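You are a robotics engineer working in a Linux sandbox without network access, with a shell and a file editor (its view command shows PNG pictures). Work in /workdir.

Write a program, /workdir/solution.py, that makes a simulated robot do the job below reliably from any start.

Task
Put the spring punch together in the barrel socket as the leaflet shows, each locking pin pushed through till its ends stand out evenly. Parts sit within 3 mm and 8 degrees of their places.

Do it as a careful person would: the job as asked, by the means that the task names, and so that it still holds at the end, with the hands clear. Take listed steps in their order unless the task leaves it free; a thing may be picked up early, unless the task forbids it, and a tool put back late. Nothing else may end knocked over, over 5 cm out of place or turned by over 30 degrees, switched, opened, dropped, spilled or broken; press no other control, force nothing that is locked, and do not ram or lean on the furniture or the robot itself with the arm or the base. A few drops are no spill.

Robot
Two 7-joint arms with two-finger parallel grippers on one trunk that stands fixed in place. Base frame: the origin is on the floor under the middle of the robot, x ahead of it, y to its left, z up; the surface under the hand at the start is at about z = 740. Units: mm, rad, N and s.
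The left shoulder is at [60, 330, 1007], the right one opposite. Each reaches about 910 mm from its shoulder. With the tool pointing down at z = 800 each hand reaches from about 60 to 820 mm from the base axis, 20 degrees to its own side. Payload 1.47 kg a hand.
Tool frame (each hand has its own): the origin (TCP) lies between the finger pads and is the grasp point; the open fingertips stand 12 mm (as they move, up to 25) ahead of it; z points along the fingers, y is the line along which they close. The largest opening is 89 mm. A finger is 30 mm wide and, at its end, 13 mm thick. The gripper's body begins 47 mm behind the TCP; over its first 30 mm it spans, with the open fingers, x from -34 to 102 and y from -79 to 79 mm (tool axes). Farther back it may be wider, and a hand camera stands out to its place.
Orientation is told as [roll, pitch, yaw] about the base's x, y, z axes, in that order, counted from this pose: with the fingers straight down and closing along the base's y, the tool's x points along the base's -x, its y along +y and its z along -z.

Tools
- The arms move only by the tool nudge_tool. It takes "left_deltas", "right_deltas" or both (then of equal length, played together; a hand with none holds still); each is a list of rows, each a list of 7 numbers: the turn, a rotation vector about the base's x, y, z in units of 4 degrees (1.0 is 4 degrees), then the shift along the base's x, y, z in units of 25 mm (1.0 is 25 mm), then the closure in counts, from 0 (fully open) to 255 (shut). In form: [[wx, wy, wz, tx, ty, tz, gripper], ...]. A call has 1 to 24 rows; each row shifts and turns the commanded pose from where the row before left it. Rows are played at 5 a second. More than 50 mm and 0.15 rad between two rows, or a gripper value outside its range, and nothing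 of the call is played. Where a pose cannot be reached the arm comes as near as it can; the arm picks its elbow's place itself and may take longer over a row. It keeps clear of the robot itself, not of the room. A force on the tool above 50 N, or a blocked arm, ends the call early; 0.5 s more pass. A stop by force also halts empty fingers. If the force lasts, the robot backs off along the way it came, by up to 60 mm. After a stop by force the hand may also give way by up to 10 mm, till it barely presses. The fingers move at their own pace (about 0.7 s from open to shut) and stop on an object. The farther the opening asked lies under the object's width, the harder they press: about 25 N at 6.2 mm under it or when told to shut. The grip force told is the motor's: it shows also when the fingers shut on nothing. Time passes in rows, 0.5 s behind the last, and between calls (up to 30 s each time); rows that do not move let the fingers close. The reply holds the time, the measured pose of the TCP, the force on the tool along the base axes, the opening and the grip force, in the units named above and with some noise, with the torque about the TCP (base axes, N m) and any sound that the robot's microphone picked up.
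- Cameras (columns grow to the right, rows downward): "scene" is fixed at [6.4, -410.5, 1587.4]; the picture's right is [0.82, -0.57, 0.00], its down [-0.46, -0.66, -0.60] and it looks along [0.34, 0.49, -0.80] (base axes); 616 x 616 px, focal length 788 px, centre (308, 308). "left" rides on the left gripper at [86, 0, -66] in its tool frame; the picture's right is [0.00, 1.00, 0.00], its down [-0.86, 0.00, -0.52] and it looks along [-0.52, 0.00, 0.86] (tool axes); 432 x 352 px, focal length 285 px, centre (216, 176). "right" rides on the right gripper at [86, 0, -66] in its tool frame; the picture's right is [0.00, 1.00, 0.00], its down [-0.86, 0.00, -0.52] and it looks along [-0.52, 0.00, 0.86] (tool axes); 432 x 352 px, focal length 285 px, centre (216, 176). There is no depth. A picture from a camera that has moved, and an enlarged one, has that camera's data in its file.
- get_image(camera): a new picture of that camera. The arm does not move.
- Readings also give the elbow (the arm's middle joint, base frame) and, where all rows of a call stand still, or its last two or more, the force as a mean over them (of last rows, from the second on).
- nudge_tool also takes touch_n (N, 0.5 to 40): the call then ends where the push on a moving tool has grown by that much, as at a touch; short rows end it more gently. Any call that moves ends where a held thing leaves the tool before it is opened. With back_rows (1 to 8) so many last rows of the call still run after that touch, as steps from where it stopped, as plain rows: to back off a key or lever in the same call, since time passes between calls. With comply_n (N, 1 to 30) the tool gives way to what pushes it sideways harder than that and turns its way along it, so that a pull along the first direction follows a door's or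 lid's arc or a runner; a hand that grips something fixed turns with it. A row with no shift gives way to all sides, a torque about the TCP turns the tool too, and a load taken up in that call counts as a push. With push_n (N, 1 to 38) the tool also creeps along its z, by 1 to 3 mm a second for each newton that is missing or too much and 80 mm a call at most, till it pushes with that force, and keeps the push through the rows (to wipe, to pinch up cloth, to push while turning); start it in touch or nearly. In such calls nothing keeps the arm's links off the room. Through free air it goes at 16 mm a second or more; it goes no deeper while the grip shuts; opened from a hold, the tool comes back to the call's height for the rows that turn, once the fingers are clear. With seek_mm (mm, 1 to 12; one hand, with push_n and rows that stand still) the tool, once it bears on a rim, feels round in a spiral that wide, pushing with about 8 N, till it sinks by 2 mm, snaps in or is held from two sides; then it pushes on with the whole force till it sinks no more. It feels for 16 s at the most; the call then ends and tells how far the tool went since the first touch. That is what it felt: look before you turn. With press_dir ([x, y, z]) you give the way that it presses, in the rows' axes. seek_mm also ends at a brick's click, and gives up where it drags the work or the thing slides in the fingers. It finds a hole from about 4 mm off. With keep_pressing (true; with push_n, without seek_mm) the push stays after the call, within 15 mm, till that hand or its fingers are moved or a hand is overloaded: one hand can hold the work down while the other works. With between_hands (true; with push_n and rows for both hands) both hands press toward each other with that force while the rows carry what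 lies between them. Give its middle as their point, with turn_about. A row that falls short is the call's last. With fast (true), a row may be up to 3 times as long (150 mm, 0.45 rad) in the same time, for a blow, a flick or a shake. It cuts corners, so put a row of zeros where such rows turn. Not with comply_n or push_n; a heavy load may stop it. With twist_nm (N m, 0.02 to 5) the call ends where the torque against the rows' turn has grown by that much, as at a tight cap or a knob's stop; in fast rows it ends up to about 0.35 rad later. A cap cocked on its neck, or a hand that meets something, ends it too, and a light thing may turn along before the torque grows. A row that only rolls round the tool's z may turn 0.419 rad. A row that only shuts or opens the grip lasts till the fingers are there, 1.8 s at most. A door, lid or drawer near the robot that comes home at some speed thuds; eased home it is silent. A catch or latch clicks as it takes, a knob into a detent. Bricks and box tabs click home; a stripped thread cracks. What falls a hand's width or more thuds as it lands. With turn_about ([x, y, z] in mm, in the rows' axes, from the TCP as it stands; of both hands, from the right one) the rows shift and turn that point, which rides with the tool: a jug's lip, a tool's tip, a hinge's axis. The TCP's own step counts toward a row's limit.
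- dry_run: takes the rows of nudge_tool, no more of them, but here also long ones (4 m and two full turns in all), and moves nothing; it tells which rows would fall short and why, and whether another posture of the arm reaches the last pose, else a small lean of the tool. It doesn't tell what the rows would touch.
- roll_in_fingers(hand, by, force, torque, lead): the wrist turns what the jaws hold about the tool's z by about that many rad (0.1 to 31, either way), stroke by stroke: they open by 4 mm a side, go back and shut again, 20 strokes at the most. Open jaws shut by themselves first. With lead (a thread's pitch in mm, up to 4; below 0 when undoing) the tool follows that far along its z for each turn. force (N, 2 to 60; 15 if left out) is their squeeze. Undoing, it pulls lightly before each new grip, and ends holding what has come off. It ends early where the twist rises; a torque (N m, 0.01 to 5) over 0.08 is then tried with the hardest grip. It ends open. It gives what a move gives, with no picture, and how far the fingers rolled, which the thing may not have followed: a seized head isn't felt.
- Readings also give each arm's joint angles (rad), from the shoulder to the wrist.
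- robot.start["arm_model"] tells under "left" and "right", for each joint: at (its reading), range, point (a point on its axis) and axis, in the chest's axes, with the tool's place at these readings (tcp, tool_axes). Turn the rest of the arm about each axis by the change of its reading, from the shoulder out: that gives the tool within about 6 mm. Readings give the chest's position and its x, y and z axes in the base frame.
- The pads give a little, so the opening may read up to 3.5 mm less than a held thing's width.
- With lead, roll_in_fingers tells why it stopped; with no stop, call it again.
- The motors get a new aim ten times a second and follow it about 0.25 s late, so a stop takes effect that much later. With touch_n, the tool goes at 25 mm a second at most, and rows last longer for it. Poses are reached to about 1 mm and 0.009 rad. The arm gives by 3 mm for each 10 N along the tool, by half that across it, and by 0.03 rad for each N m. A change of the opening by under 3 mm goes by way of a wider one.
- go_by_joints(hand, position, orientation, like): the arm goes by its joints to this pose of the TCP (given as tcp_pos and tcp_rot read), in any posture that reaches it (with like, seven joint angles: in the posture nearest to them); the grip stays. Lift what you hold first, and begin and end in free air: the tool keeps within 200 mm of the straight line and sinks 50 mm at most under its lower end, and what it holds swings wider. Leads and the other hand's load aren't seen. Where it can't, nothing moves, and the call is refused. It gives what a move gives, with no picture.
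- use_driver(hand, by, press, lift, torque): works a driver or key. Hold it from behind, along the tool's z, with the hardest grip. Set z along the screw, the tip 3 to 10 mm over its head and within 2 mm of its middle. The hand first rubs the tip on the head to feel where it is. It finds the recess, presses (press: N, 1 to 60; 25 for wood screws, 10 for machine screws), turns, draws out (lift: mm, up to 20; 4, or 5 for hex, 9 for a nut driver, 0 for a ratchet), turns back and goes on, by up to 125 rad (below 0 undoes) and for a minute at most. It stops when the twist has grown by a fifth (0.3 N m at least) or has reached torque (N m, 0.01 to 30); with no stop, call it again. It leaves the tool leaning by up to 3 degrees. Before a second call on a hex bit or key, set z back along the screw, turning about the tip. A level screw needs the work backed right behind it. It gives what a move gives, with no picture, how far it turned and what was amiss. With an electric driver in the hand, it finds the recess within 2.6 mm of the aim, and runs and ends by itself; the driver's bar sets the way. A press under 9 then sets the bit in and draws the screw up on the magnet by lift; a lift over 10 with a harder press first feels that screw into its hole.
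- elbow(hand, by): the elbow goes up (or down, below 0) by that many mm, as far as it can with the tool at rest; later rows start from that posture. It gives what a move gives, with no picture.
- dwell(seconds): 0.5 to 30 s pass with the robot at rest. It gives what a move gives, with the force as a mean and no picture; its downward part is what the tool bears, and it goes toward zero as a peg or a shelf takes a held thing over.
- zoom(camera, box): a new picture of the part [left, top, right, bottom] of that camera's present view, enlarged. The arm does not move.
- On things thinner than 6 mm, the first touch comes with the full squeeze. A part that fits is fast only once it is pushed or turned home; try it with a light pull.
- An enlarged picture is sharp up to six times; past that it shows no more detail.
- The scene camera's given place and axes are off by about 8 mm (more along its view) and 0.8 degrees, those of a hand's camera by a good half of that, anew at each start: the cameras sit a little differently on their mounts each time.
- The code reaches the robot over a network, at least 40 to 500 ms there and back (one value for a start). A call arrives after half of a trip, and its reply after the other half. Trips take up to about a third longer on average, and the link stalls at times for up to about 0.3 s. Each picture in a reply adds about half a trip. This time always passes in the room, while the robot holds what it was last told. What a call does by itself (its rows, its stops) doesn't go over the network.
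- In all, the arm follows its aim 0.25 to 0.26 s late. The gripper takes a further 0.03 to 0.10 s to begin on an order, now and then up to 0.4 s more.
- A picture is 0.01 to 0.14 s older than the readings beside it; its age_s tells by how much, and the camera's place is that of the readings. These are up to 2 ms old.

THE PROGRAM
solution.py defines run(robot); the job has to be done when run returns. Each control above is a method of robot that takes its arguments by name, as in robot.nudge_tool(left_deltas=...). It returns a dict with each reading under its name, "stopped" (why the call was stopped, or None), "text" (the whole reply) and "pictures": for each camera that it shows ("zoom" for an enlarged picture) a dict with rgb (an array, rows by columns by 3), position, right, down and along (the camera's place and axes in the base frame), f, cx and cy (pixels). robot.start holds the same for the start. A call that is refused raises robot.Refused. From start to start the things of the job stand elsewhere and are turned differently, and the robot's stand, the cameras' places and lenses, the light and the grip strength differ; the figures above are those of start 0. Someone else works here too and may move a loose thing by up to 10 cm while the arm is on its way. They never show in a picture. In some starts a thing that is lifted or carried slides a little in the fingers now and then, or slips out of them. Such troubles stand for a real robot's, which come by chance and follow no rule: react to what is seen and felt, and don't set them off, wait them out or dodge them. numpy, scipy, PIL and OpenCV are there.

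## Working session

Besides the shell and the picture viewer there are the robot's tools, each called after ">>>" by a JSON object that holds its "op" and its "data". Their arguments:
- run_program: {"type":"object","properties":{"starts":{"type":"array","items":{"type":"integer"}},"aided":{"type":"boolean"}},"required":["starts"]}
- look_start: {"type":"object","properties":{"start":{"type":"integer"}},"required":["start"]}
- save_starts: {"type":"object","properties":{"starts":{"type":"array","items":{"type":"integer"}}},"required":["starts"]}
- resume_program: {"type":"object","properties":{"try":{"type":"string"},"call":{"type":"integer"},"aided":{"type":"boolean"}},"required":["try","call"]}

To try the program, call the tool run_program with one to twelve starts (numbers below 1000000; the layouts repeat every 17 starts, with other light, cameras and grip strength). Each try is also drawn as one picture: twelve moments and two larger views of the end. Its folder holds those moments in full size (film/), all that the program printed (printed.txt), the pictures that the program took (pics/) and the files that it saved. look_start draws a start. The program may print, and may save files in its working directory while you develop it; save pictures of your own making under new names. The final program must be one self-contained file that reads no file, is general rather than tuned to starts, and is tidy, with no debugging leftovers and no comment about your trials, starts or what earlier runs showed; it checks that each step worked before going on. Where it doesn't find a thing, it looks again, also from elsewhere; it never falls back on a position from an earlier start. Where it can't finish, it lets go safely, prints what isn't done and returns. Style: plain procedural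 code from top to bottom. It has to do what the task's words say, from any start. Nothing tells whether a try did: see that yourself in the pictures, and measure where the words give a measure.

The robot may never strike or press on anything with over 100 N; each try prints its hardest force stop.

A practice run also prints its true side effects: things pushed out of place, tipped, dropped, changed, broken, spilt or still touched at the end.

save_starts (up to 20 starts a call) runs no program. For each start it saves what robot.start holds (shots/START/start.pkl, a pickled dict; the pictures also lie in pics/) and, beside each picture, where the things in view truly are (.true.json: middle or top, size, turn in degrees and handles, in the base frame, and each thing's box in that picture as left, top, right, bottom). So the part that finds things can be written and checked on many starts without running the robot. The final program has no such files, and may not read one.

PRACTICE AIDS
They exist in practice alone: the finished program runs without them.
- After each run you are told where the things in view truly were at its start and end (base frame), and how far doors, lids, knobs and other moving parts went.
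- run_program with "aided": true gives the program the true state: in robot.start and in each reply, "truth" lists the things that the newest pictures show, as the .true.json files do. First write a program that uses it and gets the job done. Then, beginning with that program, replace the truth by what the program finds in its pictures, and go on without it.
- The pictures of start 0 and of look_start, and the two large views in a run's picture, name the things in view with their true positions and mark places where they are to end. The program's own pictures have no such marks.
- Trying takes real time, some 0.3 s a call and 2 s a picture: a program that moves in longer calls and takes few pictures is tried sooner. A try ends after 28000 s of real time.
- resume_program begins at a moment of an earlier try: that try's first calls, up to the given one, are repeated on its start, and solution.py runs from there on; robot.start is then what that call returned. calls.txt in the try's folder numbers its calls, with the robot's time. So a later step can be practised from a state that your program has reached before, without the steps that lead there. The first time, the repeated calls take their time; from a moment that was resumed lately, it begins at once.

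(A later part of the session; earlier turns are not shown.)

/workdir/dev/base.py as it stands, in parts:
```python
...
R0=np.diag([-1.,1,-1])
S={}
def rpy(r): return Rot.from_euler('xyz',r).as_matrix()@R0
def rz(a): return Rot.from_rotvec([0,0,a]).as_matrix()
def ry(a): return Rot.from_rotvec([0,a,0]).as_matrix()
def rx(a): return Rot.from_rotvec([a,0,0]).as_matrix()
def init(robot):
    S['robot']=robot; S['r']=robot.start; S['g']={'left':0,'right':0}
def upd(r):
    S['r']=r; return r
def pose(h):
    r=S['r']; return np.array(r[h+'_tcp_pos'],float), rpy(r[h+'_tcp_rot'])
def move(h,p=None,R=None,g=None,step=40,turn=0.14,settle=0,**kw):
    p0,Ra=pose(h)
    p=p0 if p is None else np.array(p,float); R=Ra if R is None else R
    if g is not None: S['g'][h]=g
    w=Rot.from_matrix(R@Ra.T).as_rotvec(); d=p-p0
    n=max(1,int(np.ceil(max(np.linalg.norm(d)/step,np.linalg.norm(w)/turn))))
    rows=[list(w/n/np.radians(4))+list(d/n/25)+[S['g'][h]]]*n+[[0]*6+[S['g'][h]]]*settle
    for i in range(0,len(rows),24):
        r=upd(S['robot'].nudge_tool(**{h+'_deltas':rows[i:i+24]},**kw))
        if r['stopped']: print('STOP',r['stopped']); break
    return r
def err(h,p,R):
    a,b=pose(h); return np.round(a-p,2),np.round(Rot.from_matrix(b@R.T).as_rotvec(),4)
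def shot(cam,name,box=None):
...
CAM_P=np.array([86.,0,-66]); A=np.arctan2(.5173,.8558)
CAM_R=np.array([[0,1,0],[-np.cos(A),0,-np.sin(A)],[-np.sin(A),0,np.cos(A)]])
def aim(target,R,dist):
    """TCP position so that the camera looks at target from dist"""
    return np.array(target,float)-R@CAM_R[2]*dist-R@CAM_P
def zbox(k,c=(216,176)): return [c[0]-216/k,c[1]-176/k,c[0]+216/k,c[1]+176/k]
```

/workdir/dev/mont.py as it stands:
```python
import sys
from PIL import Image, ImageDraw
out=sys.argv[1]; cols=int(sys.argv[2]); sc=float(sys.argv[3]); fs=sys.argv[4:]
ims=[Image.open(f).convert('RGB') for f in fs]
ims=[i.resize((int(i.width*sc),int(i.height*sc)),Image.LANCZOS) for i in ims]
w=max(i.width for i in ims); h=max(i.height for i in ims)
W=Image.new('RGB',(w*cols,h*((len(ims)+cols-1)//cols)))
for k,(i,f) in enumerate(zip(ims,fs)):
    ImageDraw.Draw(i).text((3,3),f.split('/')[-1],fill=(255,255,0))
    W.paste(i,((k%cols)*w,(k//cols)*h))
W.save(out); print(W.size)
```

View /tmp/a.png

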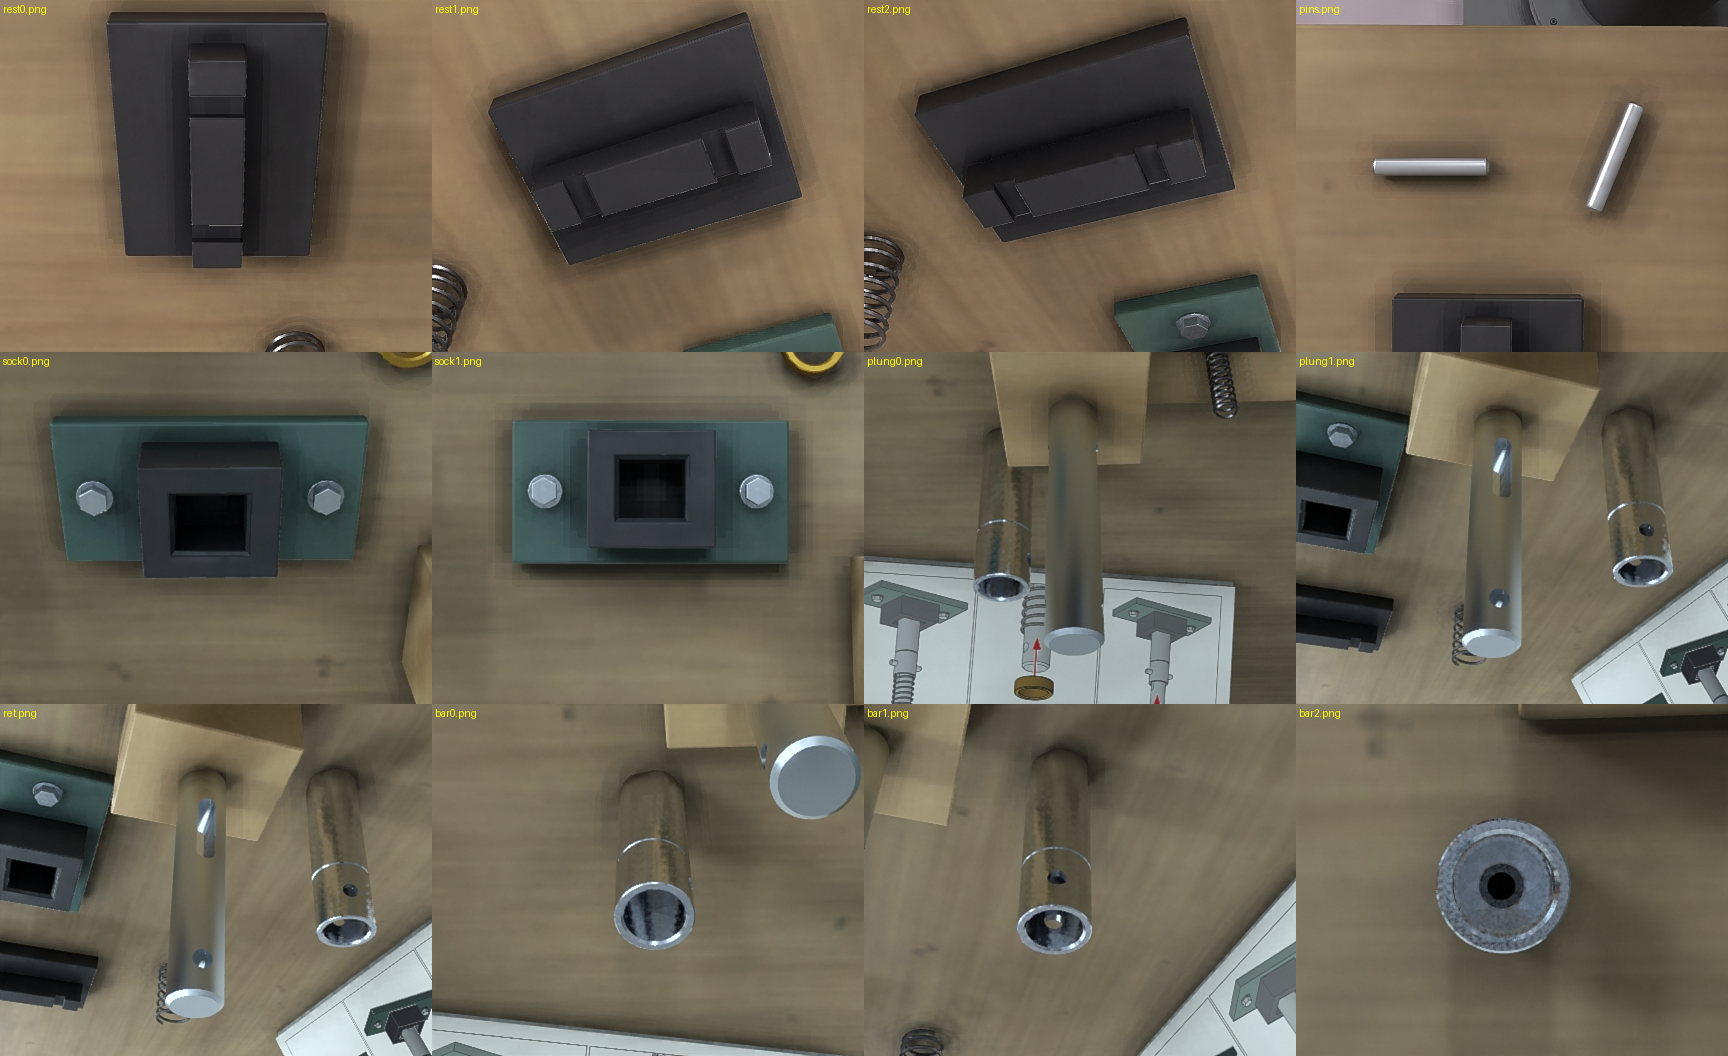

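```bash
cd /workdir; python3 - <<'EOF'
import pickle,numpy as np,sys
sys.path.insert(0,'dev')
from base import *
np.set_printoptions(precision=2,suppress=True)
for s in range(8):
    d=pickle.load(open(f'shots/{s}/start.pkl','rb'))
    for h in('left','right'):
        p=d['pictures'][h]; R=rpy(d[h+'_tcp_rot']); t=np.array(d[h+'_tcp_pos'])
        C=np.array([p['right'],p['down'],p['along']])@R
        print(s,h,R.T@(p['position']-t),1000*Rot.from_matrix(C.T@CAM_R).as_rotvec())
import glob
for f in sorted(glob.glob('runs/005_start0/*.pkl')):
    p=pickle.load(open(f,'rb')); d=p['reading']; h='right' if ('rest' in f or 'pins' in f) else 'left'
    R=rpy(d[h+'_tcp_rot']); t=np.array(d[h+'_tcp_pos'])
    C=np.array([p['right'],p['down'],p['along']])@R
    print(f,R.T@(p['position']-t),1000*Rot.from_matrix(C.T@CAM_R).as_rotvec(),p['f'],p['cx'],p['cy'],p['own'].keys())
EOF
python3 dev/mont.py /tmp/a.png 4 1.0 shots/{0,1,2,3,4,5,6,7}/pics/000_left.png
```

```text
0 left [ 88.7   -2.39 -64.2 ] [ 0.29 -0.   -0.49]
0 right [ 84.94   1.48 -65.98] [-0.48  1.16 -0.71]
1 left [ 86.4    0.23 -65.4 ] [ 1.91 -0.58 -0.08]
1 right [ 86.3   -0.53 -67.5 ] [0.8  0.67 0.7 ]
2 left [ 84.87   2.3  -65.62] [ 0.73 -2.17  0.48]
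2 right [ 87.36  -2.32 -66.58] [ 1.01  1.64 -1.26]
3 left [ 86.73  -1.52 -66.19] [-0.31  1.09 -0.77]
3 right [ 86.4   -1.36 -65.9 ] [ 0.97 -0.36  3.28]
4 left [ 86.2   -1.   -66.36] [-0.85  1.39 -0.41]
4 right [ 87.07   0.07 -66.31] [ 3.72 -0.56  1.18]
5 left [ 88.17   0.99 -66.21] [-1.43  0.53  2.81]
5 right [ 87.07  -0.55 -67.81] [-1.99 -1.   -1.7 ]
6 left [ 87.7    0.11 -66.  ] [-0.5  -0.94  0.79]
6 right [ 85.03  -0.41 -66.49] [-0.9   2.47  1.51]
7 left [ 87.63   1.43 -65.29] [-1.15  2.53  1.37]
7 right [ 83.87  -1.17 -67.22] [-0.99 -1.67  1.84]
runs/005_start0/bar0.pkl [ 88.5   -0.49 -66.77] [ 2.01  0.97 -1.93] 855.4 216.0 177.5 dict_keys(['stopped', 'text', '3.00 times; it has an f, cx and cy of its own', 'truth'])
runs/005_start0/bar1.pkl [ 87.    -0.53 -65.04] [-2.49  2.77 -1.2 ] 855.4 216.0 177.5 dict_keys(['stopped', 'text', '3.00 times; it has an f, cx and cy of its own', 'truth'])
runs/005_start0/bar2.pkl [ 86.73  -1.47 -66.27] [ 1.71 -1.81 -0.37] 1413.6 218.5 178.5 dict_keys(['stopped', 'text', '4.96 times; it has an f, cx and cy of its own', 'truth'])
runs/005_start0/pins.pkl [ 86.18   0.45 -66.96] [-4.    2.05  0.63] 711.8 217.2 177.2 dict_keys(['stopped', 'text', '2.50 times; it has an f, cx and cy of its own', 'truth'])
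runs/005_start0/plung0.pkl [ 86.78  -0.55 -66.56] [-1.88 -0.53  0.05] 711.8 217.2 177.2 dict_keys(['stopped', 'text', '2.50 times; it has an f, cx and cy of its own', 'truth'])
runs/005_start0/plung1.pkl [ 86.1   -2.25 -65.36] [ 0.   -0.52 -1.76] 711.8 217.2 177.2 dict_keys(['stopped', 'text', '2.50 times; it has an f, cx and cy of its own', 'truth'])
runs/005_start0/rest0.pkl [ 85.24   1.08 -65.98] [-1.01  0.2  -1.51] 711.8 217.2 177.2 dict_keys(['stopped', 'text', '2.50 times; it has an f, cx and cy of its own', 'truth'])
runs/005_start0/rest1.pkl [ 85.02  -1.76 -66.53] [-1.58 -0.23  0.22] 711.8 217.2 177.2 dict_keys(['stopped', 'text', '2.50 times; it has an f, cx and cy of its own', 'truth'])
runs/005_start0/rest2.pkl [ 84.39  -0.97 -67.47] [-0.01  4.76 -0.92] 711.8 217.2 177.2 dict_keys(['stopped', 'text', '2.50 times; it has an f, cx and cy of its own', 'truth'])
runs/005_start0/ret.pkl [ 87.26  -0.27 -64.98] [-1.04 -1.7  -0.19] 711.8 217.2 177.2 dict_keys(['stopped', 'text', '2.50 times; it has an f, cx and cy of its own', 'truth'])
runs/005_start0/sock0.pkl [ 85.3   -1.19 -66.5 ] [ 0.21  0.27 -0.99] 711.8 217.2 177.2 dict_keys(['stopped', 'text', '2.50 times; it has an f, cx and cy of its own', 'truth'])
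runs/005_start0/sock1.pkl [ 86.73  -1.42 -64.72] [2.73 0.29 0.66] 711.8 217.2 177.2 dict_keys(['stopped', 'text', '2.50 times; it has an f, cx and cy of its own', 'truth'])
(1728, 704)
```

View /tmp/a.png

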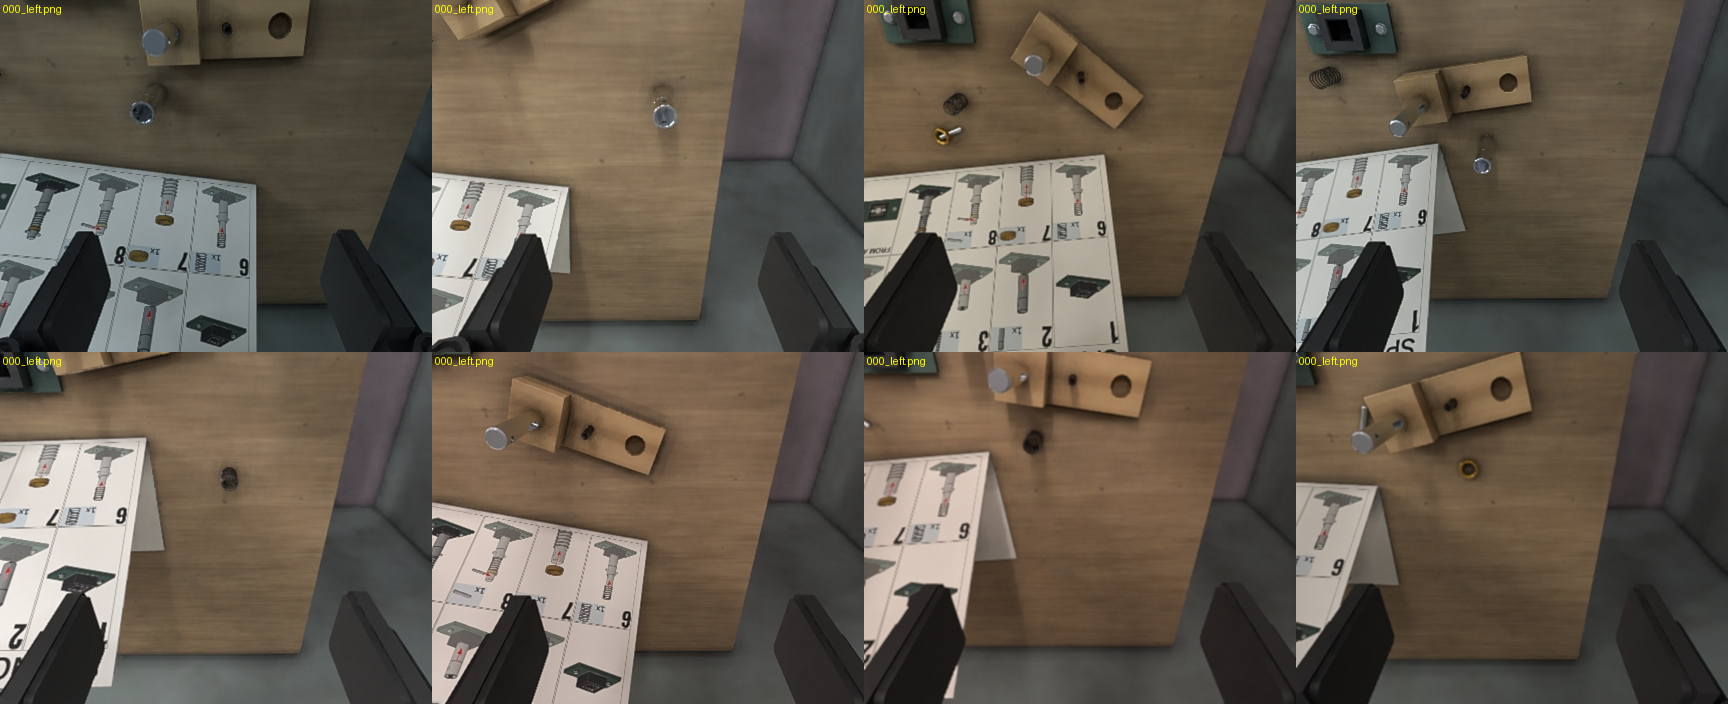

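```bash
cd /workdir/dev && python3 - <<'EOF'
s=open('base.py').read()
s=s.replace("""S['g']={'left':0,'right':0}""","""S['g']={'left':0,'right':0}; S['c']={h:pose(h) for h in('left','right')}""")
s=s.replace("    p0,Ra=pose(h)\n    p=p0","    p0,Ra=S['c'][h]\n    p=p0")
s=s.replace("""        if r['stopped']: print('STOP',r['stopped']); break
    return r""","""        if r['stopped']:
            print('STOP',r['stopped']); S['c'][h]=pose(h); return r
    S['c'][h]=(p,R)
    return r""")
s+='''
def avg(h,n=4):
    P=[];Q=[]
    for i in range(n):
        upd(S['robot'].dwell(seconds=0.5)); a,b=pose(h); P.append(a); Q.append(b)
    return np.mean(P,0),Rot.from_matrix(Q).mean().as_matrix(),np.std(P,0)
D=np.radians
np.set_printoptions(precision=3,suppress=True,linewidth=200)
'''
open('base.py','w').write(s)
EOF
cat > e2.py <<'EOF'
def run(robot):
    init(robot)
    t=time.time()
    for i in range(8):
        r=upd(robot.dwell(seconds=0.5)); print(r['time_s'],r['left_tcp_pos'],r['left_tcp_rot'],r['left_force'],r.get('left_mean force'),r['left_wrist_torque'],r['left_joint angles'],r['left_grip_width'])
    print('dwell t',time.time()-t)
    def view(h,t,R,dist,name,k=2,c=(216,176)):
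        p=aim(t,R,dist)
        r=move(h,p,R,settle=2)
        e0=err(h,p,R)
        a,b,s=avg(h,4)
        print(name,np.round(p),e0[0],a-p,1000*Rot.from_matrix(b@R.T).as_rotvec(),s,r[h+'_joint angles'])
        t0=time.time()
        q=shot(h,name,zbox(k,c)); q['tcp']=(a,b); pickle.dump(q,open(name+'.pkl','wb'))
    move('left',[350,300,1050],R0)
    T=[327,-10,760]
    h='right'
    move(h,[300,-60,1020],R0)
    for i,(y,p,r,d,k,o) in enumerate([(0,0,0,260,2.5,0),(0,30,0,260,2.5,0),(0,30,0,400,4,0),(40,15,0,280,2.5,0),(-40,15,0,280,2.5,0),(-90,30,0,280,2.5,0),(0,15,20,280,2.5,0),(0,15,-20,280,2.5,0),(0,20,0,280,1.5,50),(0,20,0,280,1.5,-50)]):
        view(h,np.array(T)+[0,o,0],rz(D(y))@ry(D(p))@rx(D(r))@R0,d,f'cal{i}',k)
    move(h,[300,-200,1020],R0,settle=2)
    for g in (0,60,120,180,230,255):
        move(h,g=g,settle=4); print(g,S['r'][h+'_grip_width'],S['r'][h+'_grip_force'])
        shot(h,f'fing{g}')
    shot(h,'fing255z',[144,200,288,317])
    move(h,g=0,settle=3)
    print(robot.dry_run(right_deltas=[[0,0,-20,0,0,0,0],[0,0,0,30,0,0,0]])['text'])
EOF
cat base.py e2.py > ../solution.py
```

```text
(no output)
```

>>> {"op": "run_program", "data": {"starts": [0], "aided": true}}

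```text
start 0: the program ran to its end; ended at 124 s after 86 calls; force stops 0; side effects: none; picture: runs/006_start0/film.png
truly, at the start (base frame, mm): drilled barrel middle [449.0, 73.0, 782.0], turned -78.0 degrees; return spring middle [374.0, 162.0, 768.0], turned -88.0 degrees; pointed plunger middle [375.0, 104.0, 816.0], turned -88.0 degrees; locking pin middle [241.0, -180.0, 743.0], turned -90.0 degrees; outer spring middle [423.0, -129.0, 759.0], turned 65.0 degrees; brass collar middle [254.0, 58.0, 744.0], turned -128.0 degrees; locking pin middle [238.0, -117.0, 743.0], turned 158.0 degrees; pin rest middle [327.0, -160.0, 752.0], turned -90.0 degrees; plunger stand middle [374.0, 164.0, 765.0], turned -88.0 degrees; leaflet middle [653.0, -10.0, 873.0], turned -99.0 degrees; scrap tray middle [442.0, -550.0, 754.0], turned -90.0 degrees
truly, at the end (base frame, mm): drilled barrel middle [449.0, 73.0, 782.0], turned -78.0 degrees; return spring middle [374.0, 162.0, 768.0], turned -88.0 degrees; pointed plunger middle [375.0, 104.0, 816.0], turned -88.0 degrees; locking pin middle [241.0, -180.0, 743.0], turned -90.0 degrees; outer spring middle [423.0, -129.0, 759.0], turned 65.0 degrees; brass collar middle [254.0, 58.0, 744.0], turned -128.0 degrees; locking pin middle [238.0, -117.0, 743.0], turned 158.0 degrees; pin rest middle [327.0, -160.0, 752.0], turned -90.0 degrees; plunger stand middle [374.0, 164.0, 765.0], turned -88.0 degrees; leaflet middle [653.0, -10.0, 873.0], turned -99.0 degrees
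[-0.04, 0.1, 0.13] [0.0, -0.04, -0.05] [0.703, -0.206, -0.23, 2.033, -0.049, 1.309, -2.651] 89.1
6.8 [439.7, 149.0, 1044.7] [0.0, 0.0, -0.001] [0.1, -0.3, -1.4] [0.01, -0.08, -0.11] [0.02, 0.02, -0.02] [0.703, -0.206, -0.23, 2.033, -0.049, 1.309, -2.651] 89.1
8.2 [439.7, 149.0, 1044.7] [0.0, 0.0, -0.001] [-0.4, -0.1, 0.3] [0.04, -0.01, 0.0] [0.01, 0.02, -0.01] [0.703, -0.206, -0.23, 2.033, -0.047, 1.309, -2.651] 89.1
9.6 [439.7, 149.0, 1044.7] [0.0, 0.0, -0.001] [0.3, 0.0, -0.6] [-0.17, 0.06, -0.19] [0.02, 0.0, 0.0] [0.703, -0.206, -0.23, 2.033, -0.047, 1.309, -2.651] 89.1
11.0 [439.7, 149.0, 1044.6] [0.0, 0.0, -0.001] [0.4, 0.3, -0.3] [-0.02, -0.13, 0.05] [-0.01, 0.01, 0.0] [0.703, -0.206, -0.23, 2.033, -0.047, 1.309, -2.651] 89.1
dwell t 5.061939239501953
cal0 [279. -10. 917.] [-0.1  -2.8   2.09] [-0.102 -2.8    1.991] [ 0.999 -1.    -0.999] [0. 0. 0.] [1.569, -0.264, -0.579, 2.417, -0.176, 0.953, -2.033]
cal1 [363. -10. 920.] [ 0.45 -0.9   0.11] [ 0.247 -0.9    0.21 ] [-0.     0.401  2.   ] [0. 0. 0.] [1.368, 0.389, -0.834, 1.813, 0.529, 1.567, -2.779]
cal2 [ 360.  -10. 1060.] [ 0.86 -0.6  -0.36] [ 0.86  -0.5   -0.562] [-0.     0.401  2.   ] [0. 0. 0.] [1.335, 0.288, -0.841, 1.515, 0.464, 1.897, -2.634]
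cal3 [318. -18. 943.] [-0.78 -0.05 -1.24] [-0.583 -0.05  -1.139] [-0.411 -4.009  5.641] [0. 0. 0.] [1.529, 0.019, -0.674, 2.061, 0.049, 1.323, -3.009]
cal4 [318.  -2. 943.] [ 0.52 -1.15 -1.04] [ 0.517 -1.05  -0.939] [ 0.229 -1.233  3.873] [0. 0. 0.] [1.513, -0.176, -0.71, 2.276, 0.171, 1.021, -1.724]
cal5 [327. -46. 940.] [ 1.5  -1.15 -0.39] [ 1.6   -1.148 -0.386] [ 4.403 -0.854  4.294] [0. 0. 0.] [1.243, -0.525, -0.59, 2.695, 0.23, 0.571, -1.079]
cal6 [312. -69. 933.] [ 1.01 -1.52  0.18] [ 0.912 -1.617  0.075] [-1.027 -2.8    2.274] [0. 0. 0.] [1.63, -0.597, -0.995, 2.52, -0.077, 0.929, -2.34]
cal7 [312.  49. 933.] [ 1.91  0.92 -2.92] [ 1.912  0.917 -2.925] [ 0.064 -0.799  0.983] [0. 0. 0.] [1.772, 0.557, -1.005, 1.651, 0.372, 1.63, -2.517]
cal8 [331.  40. 943.] [ 1.01 -0.3  -0.78] [ 1.013 -0.1   -0.78 ] [-2.823 -4.064  0.02 ] [0. 0. 0.] [1.778, 0.328, -1.082, 1.871, 0.506, 1.429, -2.615]
cal9 [331. -60. 943.] [ 1.81 -0.6  -0.08] [ 1.913 -0.6    0.32 ] [ 0.946 -2.063  5.659] [0. 0. 0.] [1.913, -0.136, -1.216, 2.145, 0.101, 1.311, -2.47]
0 88.8 0.0
60 67.9 0.1
120 46.7 0.0
180 26.1 0.1
230 8.1 0.0
255 0.1 19.9
right hand would fall short: row 2 (row 2: the arm is stretched; short by 337.0 mm and 0.0 rad; no clear posture reaches the last pose from here)
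```

```bash
cd /workdir/runs; d=$(ls -d */ | tail -1); cat $d/printed.txt; cd $d;  python3 ../../dev/mont.py /tmp/a.png 4 1.0 cal?.png fing{0,120,180,230,255,255z}.png
```

```text
1.2 [439.7, 149.0, 1044.7] [0.0, 0.0, -0.001] [0.3, 0.2, -0.6] [0.15, -0.1, -0.28] [0.03, 0.01, 0.02] [0.703, -0.206, -0.23, 2.033, -0.047, 1.309, -2.651] 89.1
2.6 [439.7, 149.0, 1044.7] [0.0, 0.0, -0.001] [0.6, 0.2, -0.2] [0.11, -0.01, -0.11] [0.01, 0.01, -0.01] [0.703, -0.206, -0.23, 2.033, -0.047, 1.309, -2.651] 89.1
4.0 [439.7, 149.0, 1044.7] [0.0, 0.0, -0.001] [0.2, 0.4, -0.2] [0.06, 0.02, -0.22] [0.0, 0.01, -0.03] [0.703, -0.206, -0.23, 2.033, -0.047, 1.309, -2.651] 89.1
5.5 [439.7, 149.0, 1044.7] [0.0, 0.0, -0.001] [-0.2, 0.9, -0.1] [-0.04, 0.1, 0.13] [0.0, -0.04, -0.05] [0.703, -0.206, -0.23, 2.033, -0.049, 1.309, -2.651] 89.1
6.8 [439.7, 149.0, 1044.7] [0.0, 0.0, -0.001] [0.1, -0.3, -1.4] [0.01, -0.08, -0.11] [0.02, 0.02, -0.02] [0.703, -0.206, -0.23, 2.033, -0.049, 1.309, -2.651] 89.1
8.2 [439.7, 149.0, 1044.7] [0.0, 0.0, -0.001] [-0.4, -0.1, 0.3] [0.04, -0.01, 0.0] [0.01, 0.02, -0.01] [0.703, -0.206, -0.23, 2.033, -0.047, 1.309, -2.651] 89.1
9.6 [439.7, 149.0, 1044.7] [0.0, 0.0, -0.001] [0.3, 0.0, -0.6] [-0.17, 0.06, -0.19] [0.02, 0.0, 0.0] [0.703, -0.206, -0.23, 2.033, -0.047, 1.309, -2.651] 89.1
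11.0 [439.7, 149.0, 1044.6] [0.0, 0.0, -0.001] [0.4, 0.3, -0.3] [-0.02, -0.13, 0.05] [-0.01, 0.01, 0.0] [0.703, -0.206, -0.23, 2.033, -0.047, 1.309, -2.651] 89.1
dwell t 5.061939239501953
cal0 [279. -10. 917.] [-0.1  -2.8   2.09] [-0.102 -2.8    1.991] [ 0.999 -1.    -0.999] [0. 0. 0.] [1.569, -0.264, -0.579, 2.417, -0.176, 0.953, -2.033]
cal1 [363. -10. 920.] [ 0.45 -0.9   0.11] [ 0.247 -0.9    0.21 ] [-0.     0.401  2.   ] [0. 0. 0.] [1.368, 0.389, -0.834, 1.813, 0.529, 1.567, -2.779]
cal2 [ 360.  -10. 1060.] [ 0.86 -0.6  -0.36] [ 0.86  -0.5   -0.562] [-0.     0.401  2.   ] [0. 0. 0.] [1.335, 0.288, -0.841, 1.515, 0.464, 1.897, -2.634]
cal3 [318. -18. 943.] [-0.78 -0.05 -1.24] [-0.583 -0.05  -1.139] [-0.411 -4.009  5.641] [0. 0. 0.] [1.529, 0.019, -0.674, 2.061, 0.049, 1.323, -3.009]
cal4 [318.  -2. 943.] [ 0.52 -1.15 -1.04] [ 0.517 -1.05  -0.939] [ 0.229 -1.233  3.873] [0. 0. 0.] [1.513, -0.176, -0.71, 2.276, 0.171, 1.021, -1.724]
cal5 [327. -46. 940.] [ 1.5  -1.15 -0.39] [ 1.6   -1.148 -0.386] [ 4.403 -0.854  4.294] [0. 0. 0.] [1.243, -0.525, -0.59, 2.695, 0.23, 0.571, -1.079]
cal6 [312. -69. 933.] [ 1.01 -1.52  0.18] [ 0.912 -1.617  0.075] [-1.027 -2.8    2.274] [0. 0. 0.] [1.63, -0.597, -0.995, 2.52, -0.077, 0.929, -2.34]
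cal7 [312.  49. 933.] [ 1.91  0.92 -2.92] [ 1.912  0.917 -2.925] [ 0.064 -0.799  0.983] [0. 0. 0.] [1.772, 0.557, -1.005, 1.651, 0.372, 1.63, -2.517]
cal8 [331.  40. 943.] [ 1.01 -0.3  -0.78] [ 1.013 -0.1   -0.78 ] [-2.823 -4.064  0.02 ] [0. 0. 0.] [1.778, 0.328, -1.082, 1.871, 0.506, 1.429, -2.615]
cal9 [331. -60. 943.] [ 1.81 -0.6  -0.08] [ 1.913 -0.6    0.32 ] [ 0.946 -2.063  5.659] [0. 0. 0.] [1.913, -0.136, -1.216, 2.145, 0.101, 1.311, -2.47]
0 88.8 0.0
60 67.9 0.1
120 46.7 0.0
180 26.1 0.1
230 8.1 0.0
255 0.1 19.9
right hand would fall short: row 2 (row 2: the arm is stretched; short by 337.0 mm and 0.0 rad; no clear posture reaches the last pose from here)
(1728, 1408)
```

View /tmp/a.png

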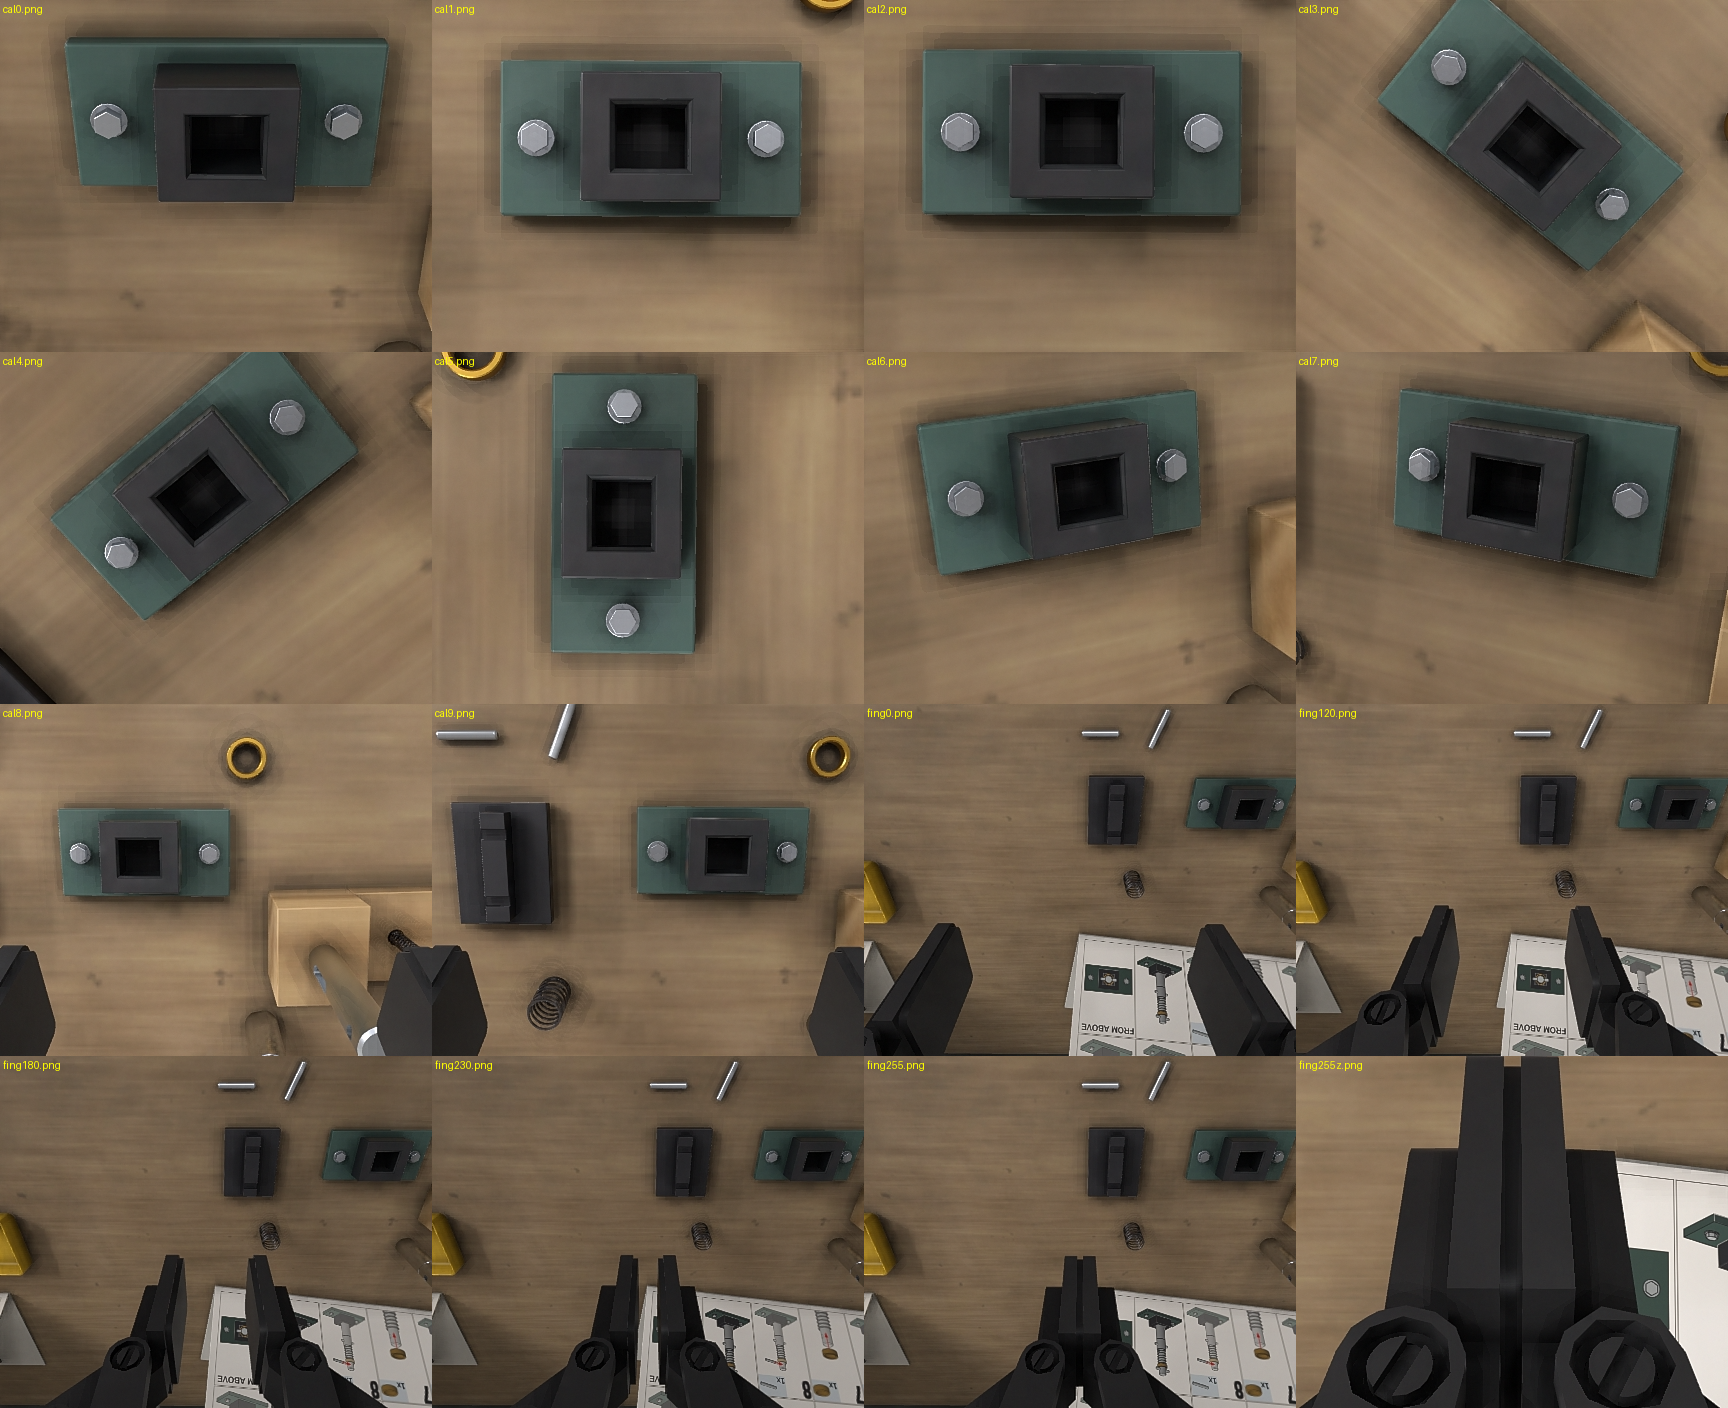

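```bash
cd /workdir/dev && cat > vis0.py <<'EOF'
import numpy as np, pickle, cv2
from scipy.optimize import least_squares
from scipy.ndimage import map_coordinates, gaussian_filter1d
from base import *
def mkcam(p,tcp,m):
    t,R=tcp
    Rc=(R@Rot.from_rotvec(m[3:6]).as_matrix()@CAM_R.T).T
    return dict(p=t+R@(CAM_P+m[:3]),R=Rc,f=p['f']*(1+(m[6] if len(m)>6 else 0)),cx=p['cx'],cy=p['cy'])
def proj(c,X):
    q=(np.asarray(X)-c['p'])@c['R'].T
    return q[...,:2]/q[...,2:]*c['f']+[c['cx'],c['cy']]
def ray(c,uv):
    uv=np.asarray(uv,float)
    d=np.concatenate([(uv-[c['cx'],c['cy']])/c['f'],np.ones(uv.shape[:-1]+(1,))],-1)@c['R']
    return d/np.linalg.norm(d,axis=-1,keepdims=True)
def onz(c,uv,z):
    d=ray(c,uv); return c['p']+d*((z-c['p'][2])/d[...,2:])
def steps(img,uv,n,w,sig=1.0):
    """img rises along n; returns offset & strength"""
    s=np.arange(-w-3,w+3.01,0.5)
    t=np.stack([-n[:,1],n[:,0]],1)
    pr=0
    for k in(-1.5,0,1.5):
        P=uv[:,None]+s[None,:,None]*n[:,None]+k*t[:,None]-0.5
        pr=pr+map_coordinates(img,[P[...,1],P[...,0]],order=1,mode='nearest')/3
    g=gaussian_filter1d(pr,sig*2,axis=1,order=1)*2
    i=np.argmax(g[:,6:-6],1)+6; k=np.arange(len(i))
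    a,b,c=g[k,i-1],g[k,i],g[k,i+1]
    o=s[i]+0.5*np.clip(0.5*(a-c)/np.minimum(a-2*b+c,-1e-9),-1,1)
    H,W=img.shape
    ok=(uv[:,0]>4)&(uv[:,0]<W-4)&(uv[:,1]>4)&(uv[:,1]<H-4)
    return o,b*ok
EOF
cat > cal1.py <<'EOF'
from vis0 import *
import sys
d=sys.argv[1]
V=[pickle.load(open(f'{d}/cal{i}.pkl','rb')) for i in range(10)]
# params: mount7, socket x,y,yaw, ztable, plate a,b,h, block a,b,H, hole
x0=np.array([0,0,0,0,0,0,0, 327,-10,0,740, 28.5,55,8, 23,25,30, 13.5])
def rect(a,b,z,cam,zlow,x,n=14,inner=False):
    C=np.array([x[7],x[8],x[10]]); Rz=rz(x[9]); P=[];N=[]
    for ax,sg in((0,1),(0,-1),(1,1),(1,-1)):
        nn=np.zeros(3); nn[ax]=sg; tt=np.zeros(3); tt[1-ax]=1
        h=(a,b)[ax]; l=(a,b)[1-ax]
        face=((cam['p']-C)@(Rz@nn))>h
        for u in np.linspace(-.85,.85,n):
            P.append(C+Rz@(nn*h+tt*l*u+[0,0,zlow if (face and zlow is not None) else z])); N.append((Rz@nn,Rz@tt))
    return np.array(P),np.array(N)
def model(x,cam):
    return [rect(x[11],x[12],x[13],cam,0,x),rect(x[14],x[15],x[16],cam,x[13],x),rect(x[17],x[17],x[16],cam,None,x)]
x=x0.copy()
for it,w in enumerate((14,8,4,3,3)):
    obs=[]
    for v in V:
        cam=mkcam(v,v['tcp'],x[:7]); I=v['rgb'].astype(float)
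        feats=[I[...,0]-I[...,1],I[...,1]-I[...,0],I.mean(2)]
        o=[]
        for (P,N),F,thr in zip(model(x,cam),feats,(6,3,2)):
            uv=proj(cam,P); t=proj(cam,P+N[:,1])-uv; t/=np.linalg.norm(t,axis=1)[:,None]
            n=np.stack([-t[:,1],t[:,0]],1); n*=np.sign(((proj(cam,P+N[:,0])-uv)*n).sum(1))[:,None]
            off,st=steps(F,uv,n,w)
            o.append((uv+n*off[:,None],n,st>thr))
        obs.append((cam,o))
    def res(y,split=False):
        R=[]
        for v,(c0,o) in zip(V,obs):
            cam=mkcam(v,v['tcp'],y[:7])
            R.append(np.concatenate([((proj(cam,P)-q)*n).sum(1)[ok] for (P,N),(q,n,ok) in zip(model(y,c0),o)][:2]))
        if split: return R
        return np.concatenate(R+[(y-x0)[[6,17]]*[1,1]])
    x=least_squares(res,x,loss='soft_l1',f_scale=.5,x_scale='jac').x
    print(x[:3],x[3:7]*1000,x[7:],[round(float(np.median(np.abs(r))),2) for r in res(x,True)])
W=[]
for v,(c0,o) in zip(V,obs):
    cam=mkcam(v,v['tcp'],x[:7]); im=cv2.resize(v['rgb'],None,fx=2,fy=2)
    for (P,N),(q,n,ok) in zip(model(x,cam),o):
        for a in proj(cam,P): cv2.circle(im,(int(a[0]*2),int(a[1]*2)),1,(255,0,0),-1)
    W.append(im)
Image.fromarray(np.vstack([np.hstack(W[0:2]),np.hstack(W[4:6])])).save('/tmp/a.png')
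EOF
python3 cal1.py ../runs/006_start0
```

```text
Still running in the background as job /tmp/bash_jobs.1000/f1e06d65accc (pid 1418).
```

```bash
cat /tmp/bash_jobs.1000/f1e06d65accc/stdout; kill -- -$(cat /tmp/bash_jobs.1000/f1e06d65accc/pid); cd /workdir/dev; python3 - <<'EOF'
s=open('cal1.py').read()
s=s.replace("""        for u in np.linspace(-.85,.85,n):
            P.append(C+Rz@(nn*h+tt*l*u+[0,0,zlow if (face and zlow is not None) else z])); N.append((Rz@nn,Rz@tt))
    return np.array(P),np.array(N)""","""        u=np.linspace(-.85,.85,n)[:,None]
        P.append(C+(nn*h+tt*l*u+[0,0,zlow if (face and zlow is not None) else z])@Rz.T); N.append(np.tile([Rz@nn,Rz@tt],(n,1,1)))
    return np.vstack(P),np.vstack(N)""")
s=s.replace("x_scale='jac')","x_scale='jac',max_nfev=15)")
open('cal1.py','w').write(s)
EOF
export OMP_NUM_THREADS=1 OPENBLAS_NUM_THREADS=1; time timeout 200 python3 -u cal1.py ../runs/006_start0
```

```text
[-0.035  0.    -0.004] [-0.    -0.085 -0.     0.332] [ -8032.652    -10.         0.       740.002 -19587.168     55.002      8.003    285.316     25.        30.001     13.5  ] [2.94, 5.18, 6.05, 9.19, 4.51, 8.33, 4.71, 2.54, 3.01, 2.34]
[-0.035  0.    -0.004] [-0.    -0.085 -0.     0.016] [ -8032.652    -10.         0.       740.002 -19587.168     55.002      8.003    285.316     25.        30.001     13.5  ] [nan, nan, nan, nan, nan, nan, nan, nan, nan, nan]
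[-0.035  0.    -0.004] [-0.    -0.085 -0.     0.016] [ -8032.652    -10.         0.       740.002 -19587.168     55.002      8.003    285.316     25.        30.001     13.5  ] [nan, nan, nan, nan, nan, nan, nan, nan, nan, nan]
[-0.035  0.    -0.004] [-0.    -0.085 -0.     0.016] [ -8032.652    -10.         0.       740.002 -19587.168     55.002      8.003    285.316     25.        30.001     13.5  ] [nan, nan, nan, nan, nan, nan, nan, nan, nan, nan]
[-0.035  0.    -0.004] [-0.    -0.085 -0.     0.016] [ -8032.652    -10.         0.       740.002 -19587.168     55.002      8.003    285.316     25.        30.001     13.5  ] [nan, nan, nan, nan, nan, nan, nan, nan, nan, nan]
numpy/_core/fromnumeric.py:3860: RuntimeWarning: Mean of empty slice.
  return _methods._mean(a, axis=axis, dtype=dtype,
numpy/_core/_methods.py:144: RuntimeWarning: invalid value encountered in scalar divide
  ret = ret.dtype.type(ret / rcount)

real	0m5.190s
user	0m3.700s
sys	0m0.322s
```

```bash
cd /workdir/dev; cat >> vis0.py <<'EOF'
def gn(res,x,x0,sd,scale=0.5,iters=6):
    """robust Gauss-Newton with a prior x0 +- sd"""
    x=np.array(x,float); sd=np.asarray(sd,float); free=np.flatnonzero(sd>0)
    for _ in range(iters):
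        r=res(x); J=np.zeros((len(r),len(free)))
        for k,j in enumerate(free):
            y=x.copy(); y[j]+=sd[j]*1e-3; J[:,k]=(res(y)-r)*1e3
        w=1/(1+(r/scale)**2)**0.75/scale**2
        H=J.T@(J*w[:,None])+np.eye(len(free))
        x[free]-=np.linalg.solve(H,J.T@(w*r)+((x-x0)[free]/sd[free]))*sd[free]
    return x
EOF
python3 - <<'EOF'
s=open('cal1.py').read()
s=s.replace("return np.concatenate(R+[(y-x0)[[6,17]]*[1,1]])","return np.concatenate(R)")
s=s.replace("x=least_squares(res,x,loss='soft_l1',f_scale=.5,x_scale='jac',max_nfev=15).x","x=gn(res,x,x0,[4,4,4,.01,.01,.01,.01,5,5,.05,3,3,3,3,3,3,3,0],scale=w/6)")
open('cal1.py','w').write(s)
EOF
export OMP_NUM_THREADS=1 OPENBLAS_NUM_THREADS=1; time timeout 200 python3 -u cal1.py ../runs/006_start0
```

```text
[-2.207  0.48  -2.875] [  6.655  -4.728 -12.651  -4.733] [327.081  -9.136   0.012 738.565  28.501  58.241   7.096  23.017  25.043  29.72   13.5  ] [0.76, 2.0, 0.12, 0.35, 0.15, 0.14, 0.19, 0.39, 0.48, 0.15]
[-3.042  0.389 -2.707] [ 10.339  -2.798 -19.648  -8.258] [327.432  -9.1     0.02  738.221  28.488  58.361   7.436  22.961  25.158  29.88   13.5  ] [0.59, 1.93, 0.06, 0.37, 0.2, 0.12, 0.15, 0.21, 0.27, 0.16]
[-3.21   0.38  -2.497] [ 12.853  -2.605 -24.128  -9.612] [327.823  -9.074   0.025 737.759  28.444  58.388   7.909  22.938  25.126  30.401  13.5  ] [0.38, 1.94, 0.07, 0.33, 0.2, 0.13, 0.14, 0.1, 0.19, 0.13]
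[-3.699  0.221 -2.366] [ 11.655  -1.442 -22.925 -10.99 ] [325.887  -9.114   0.024 737.355  28.57   58.4     8.351  23.055  25.172  30.72   13.5  ] [0.31, 2.02, 0.06, 0.36, 0.22, 0.12, 0.13, 0.06, 0.14, 0.12]
[-3.891  0.09  -2.702] [ 10.212  -0.497 -20.79  -10.381] [325.853  -9.168   0.021 736.999  28.546  58.385   8.747  23.071  25.202  31.078  13.5  ] [0.43, 2.16, 0.05, 0.52, 0.28, 0.14, 0.11, 0.07, 0.13, 0.16]
real	0m5.373s
user	0m4.613s
sys	0m0.193s
```

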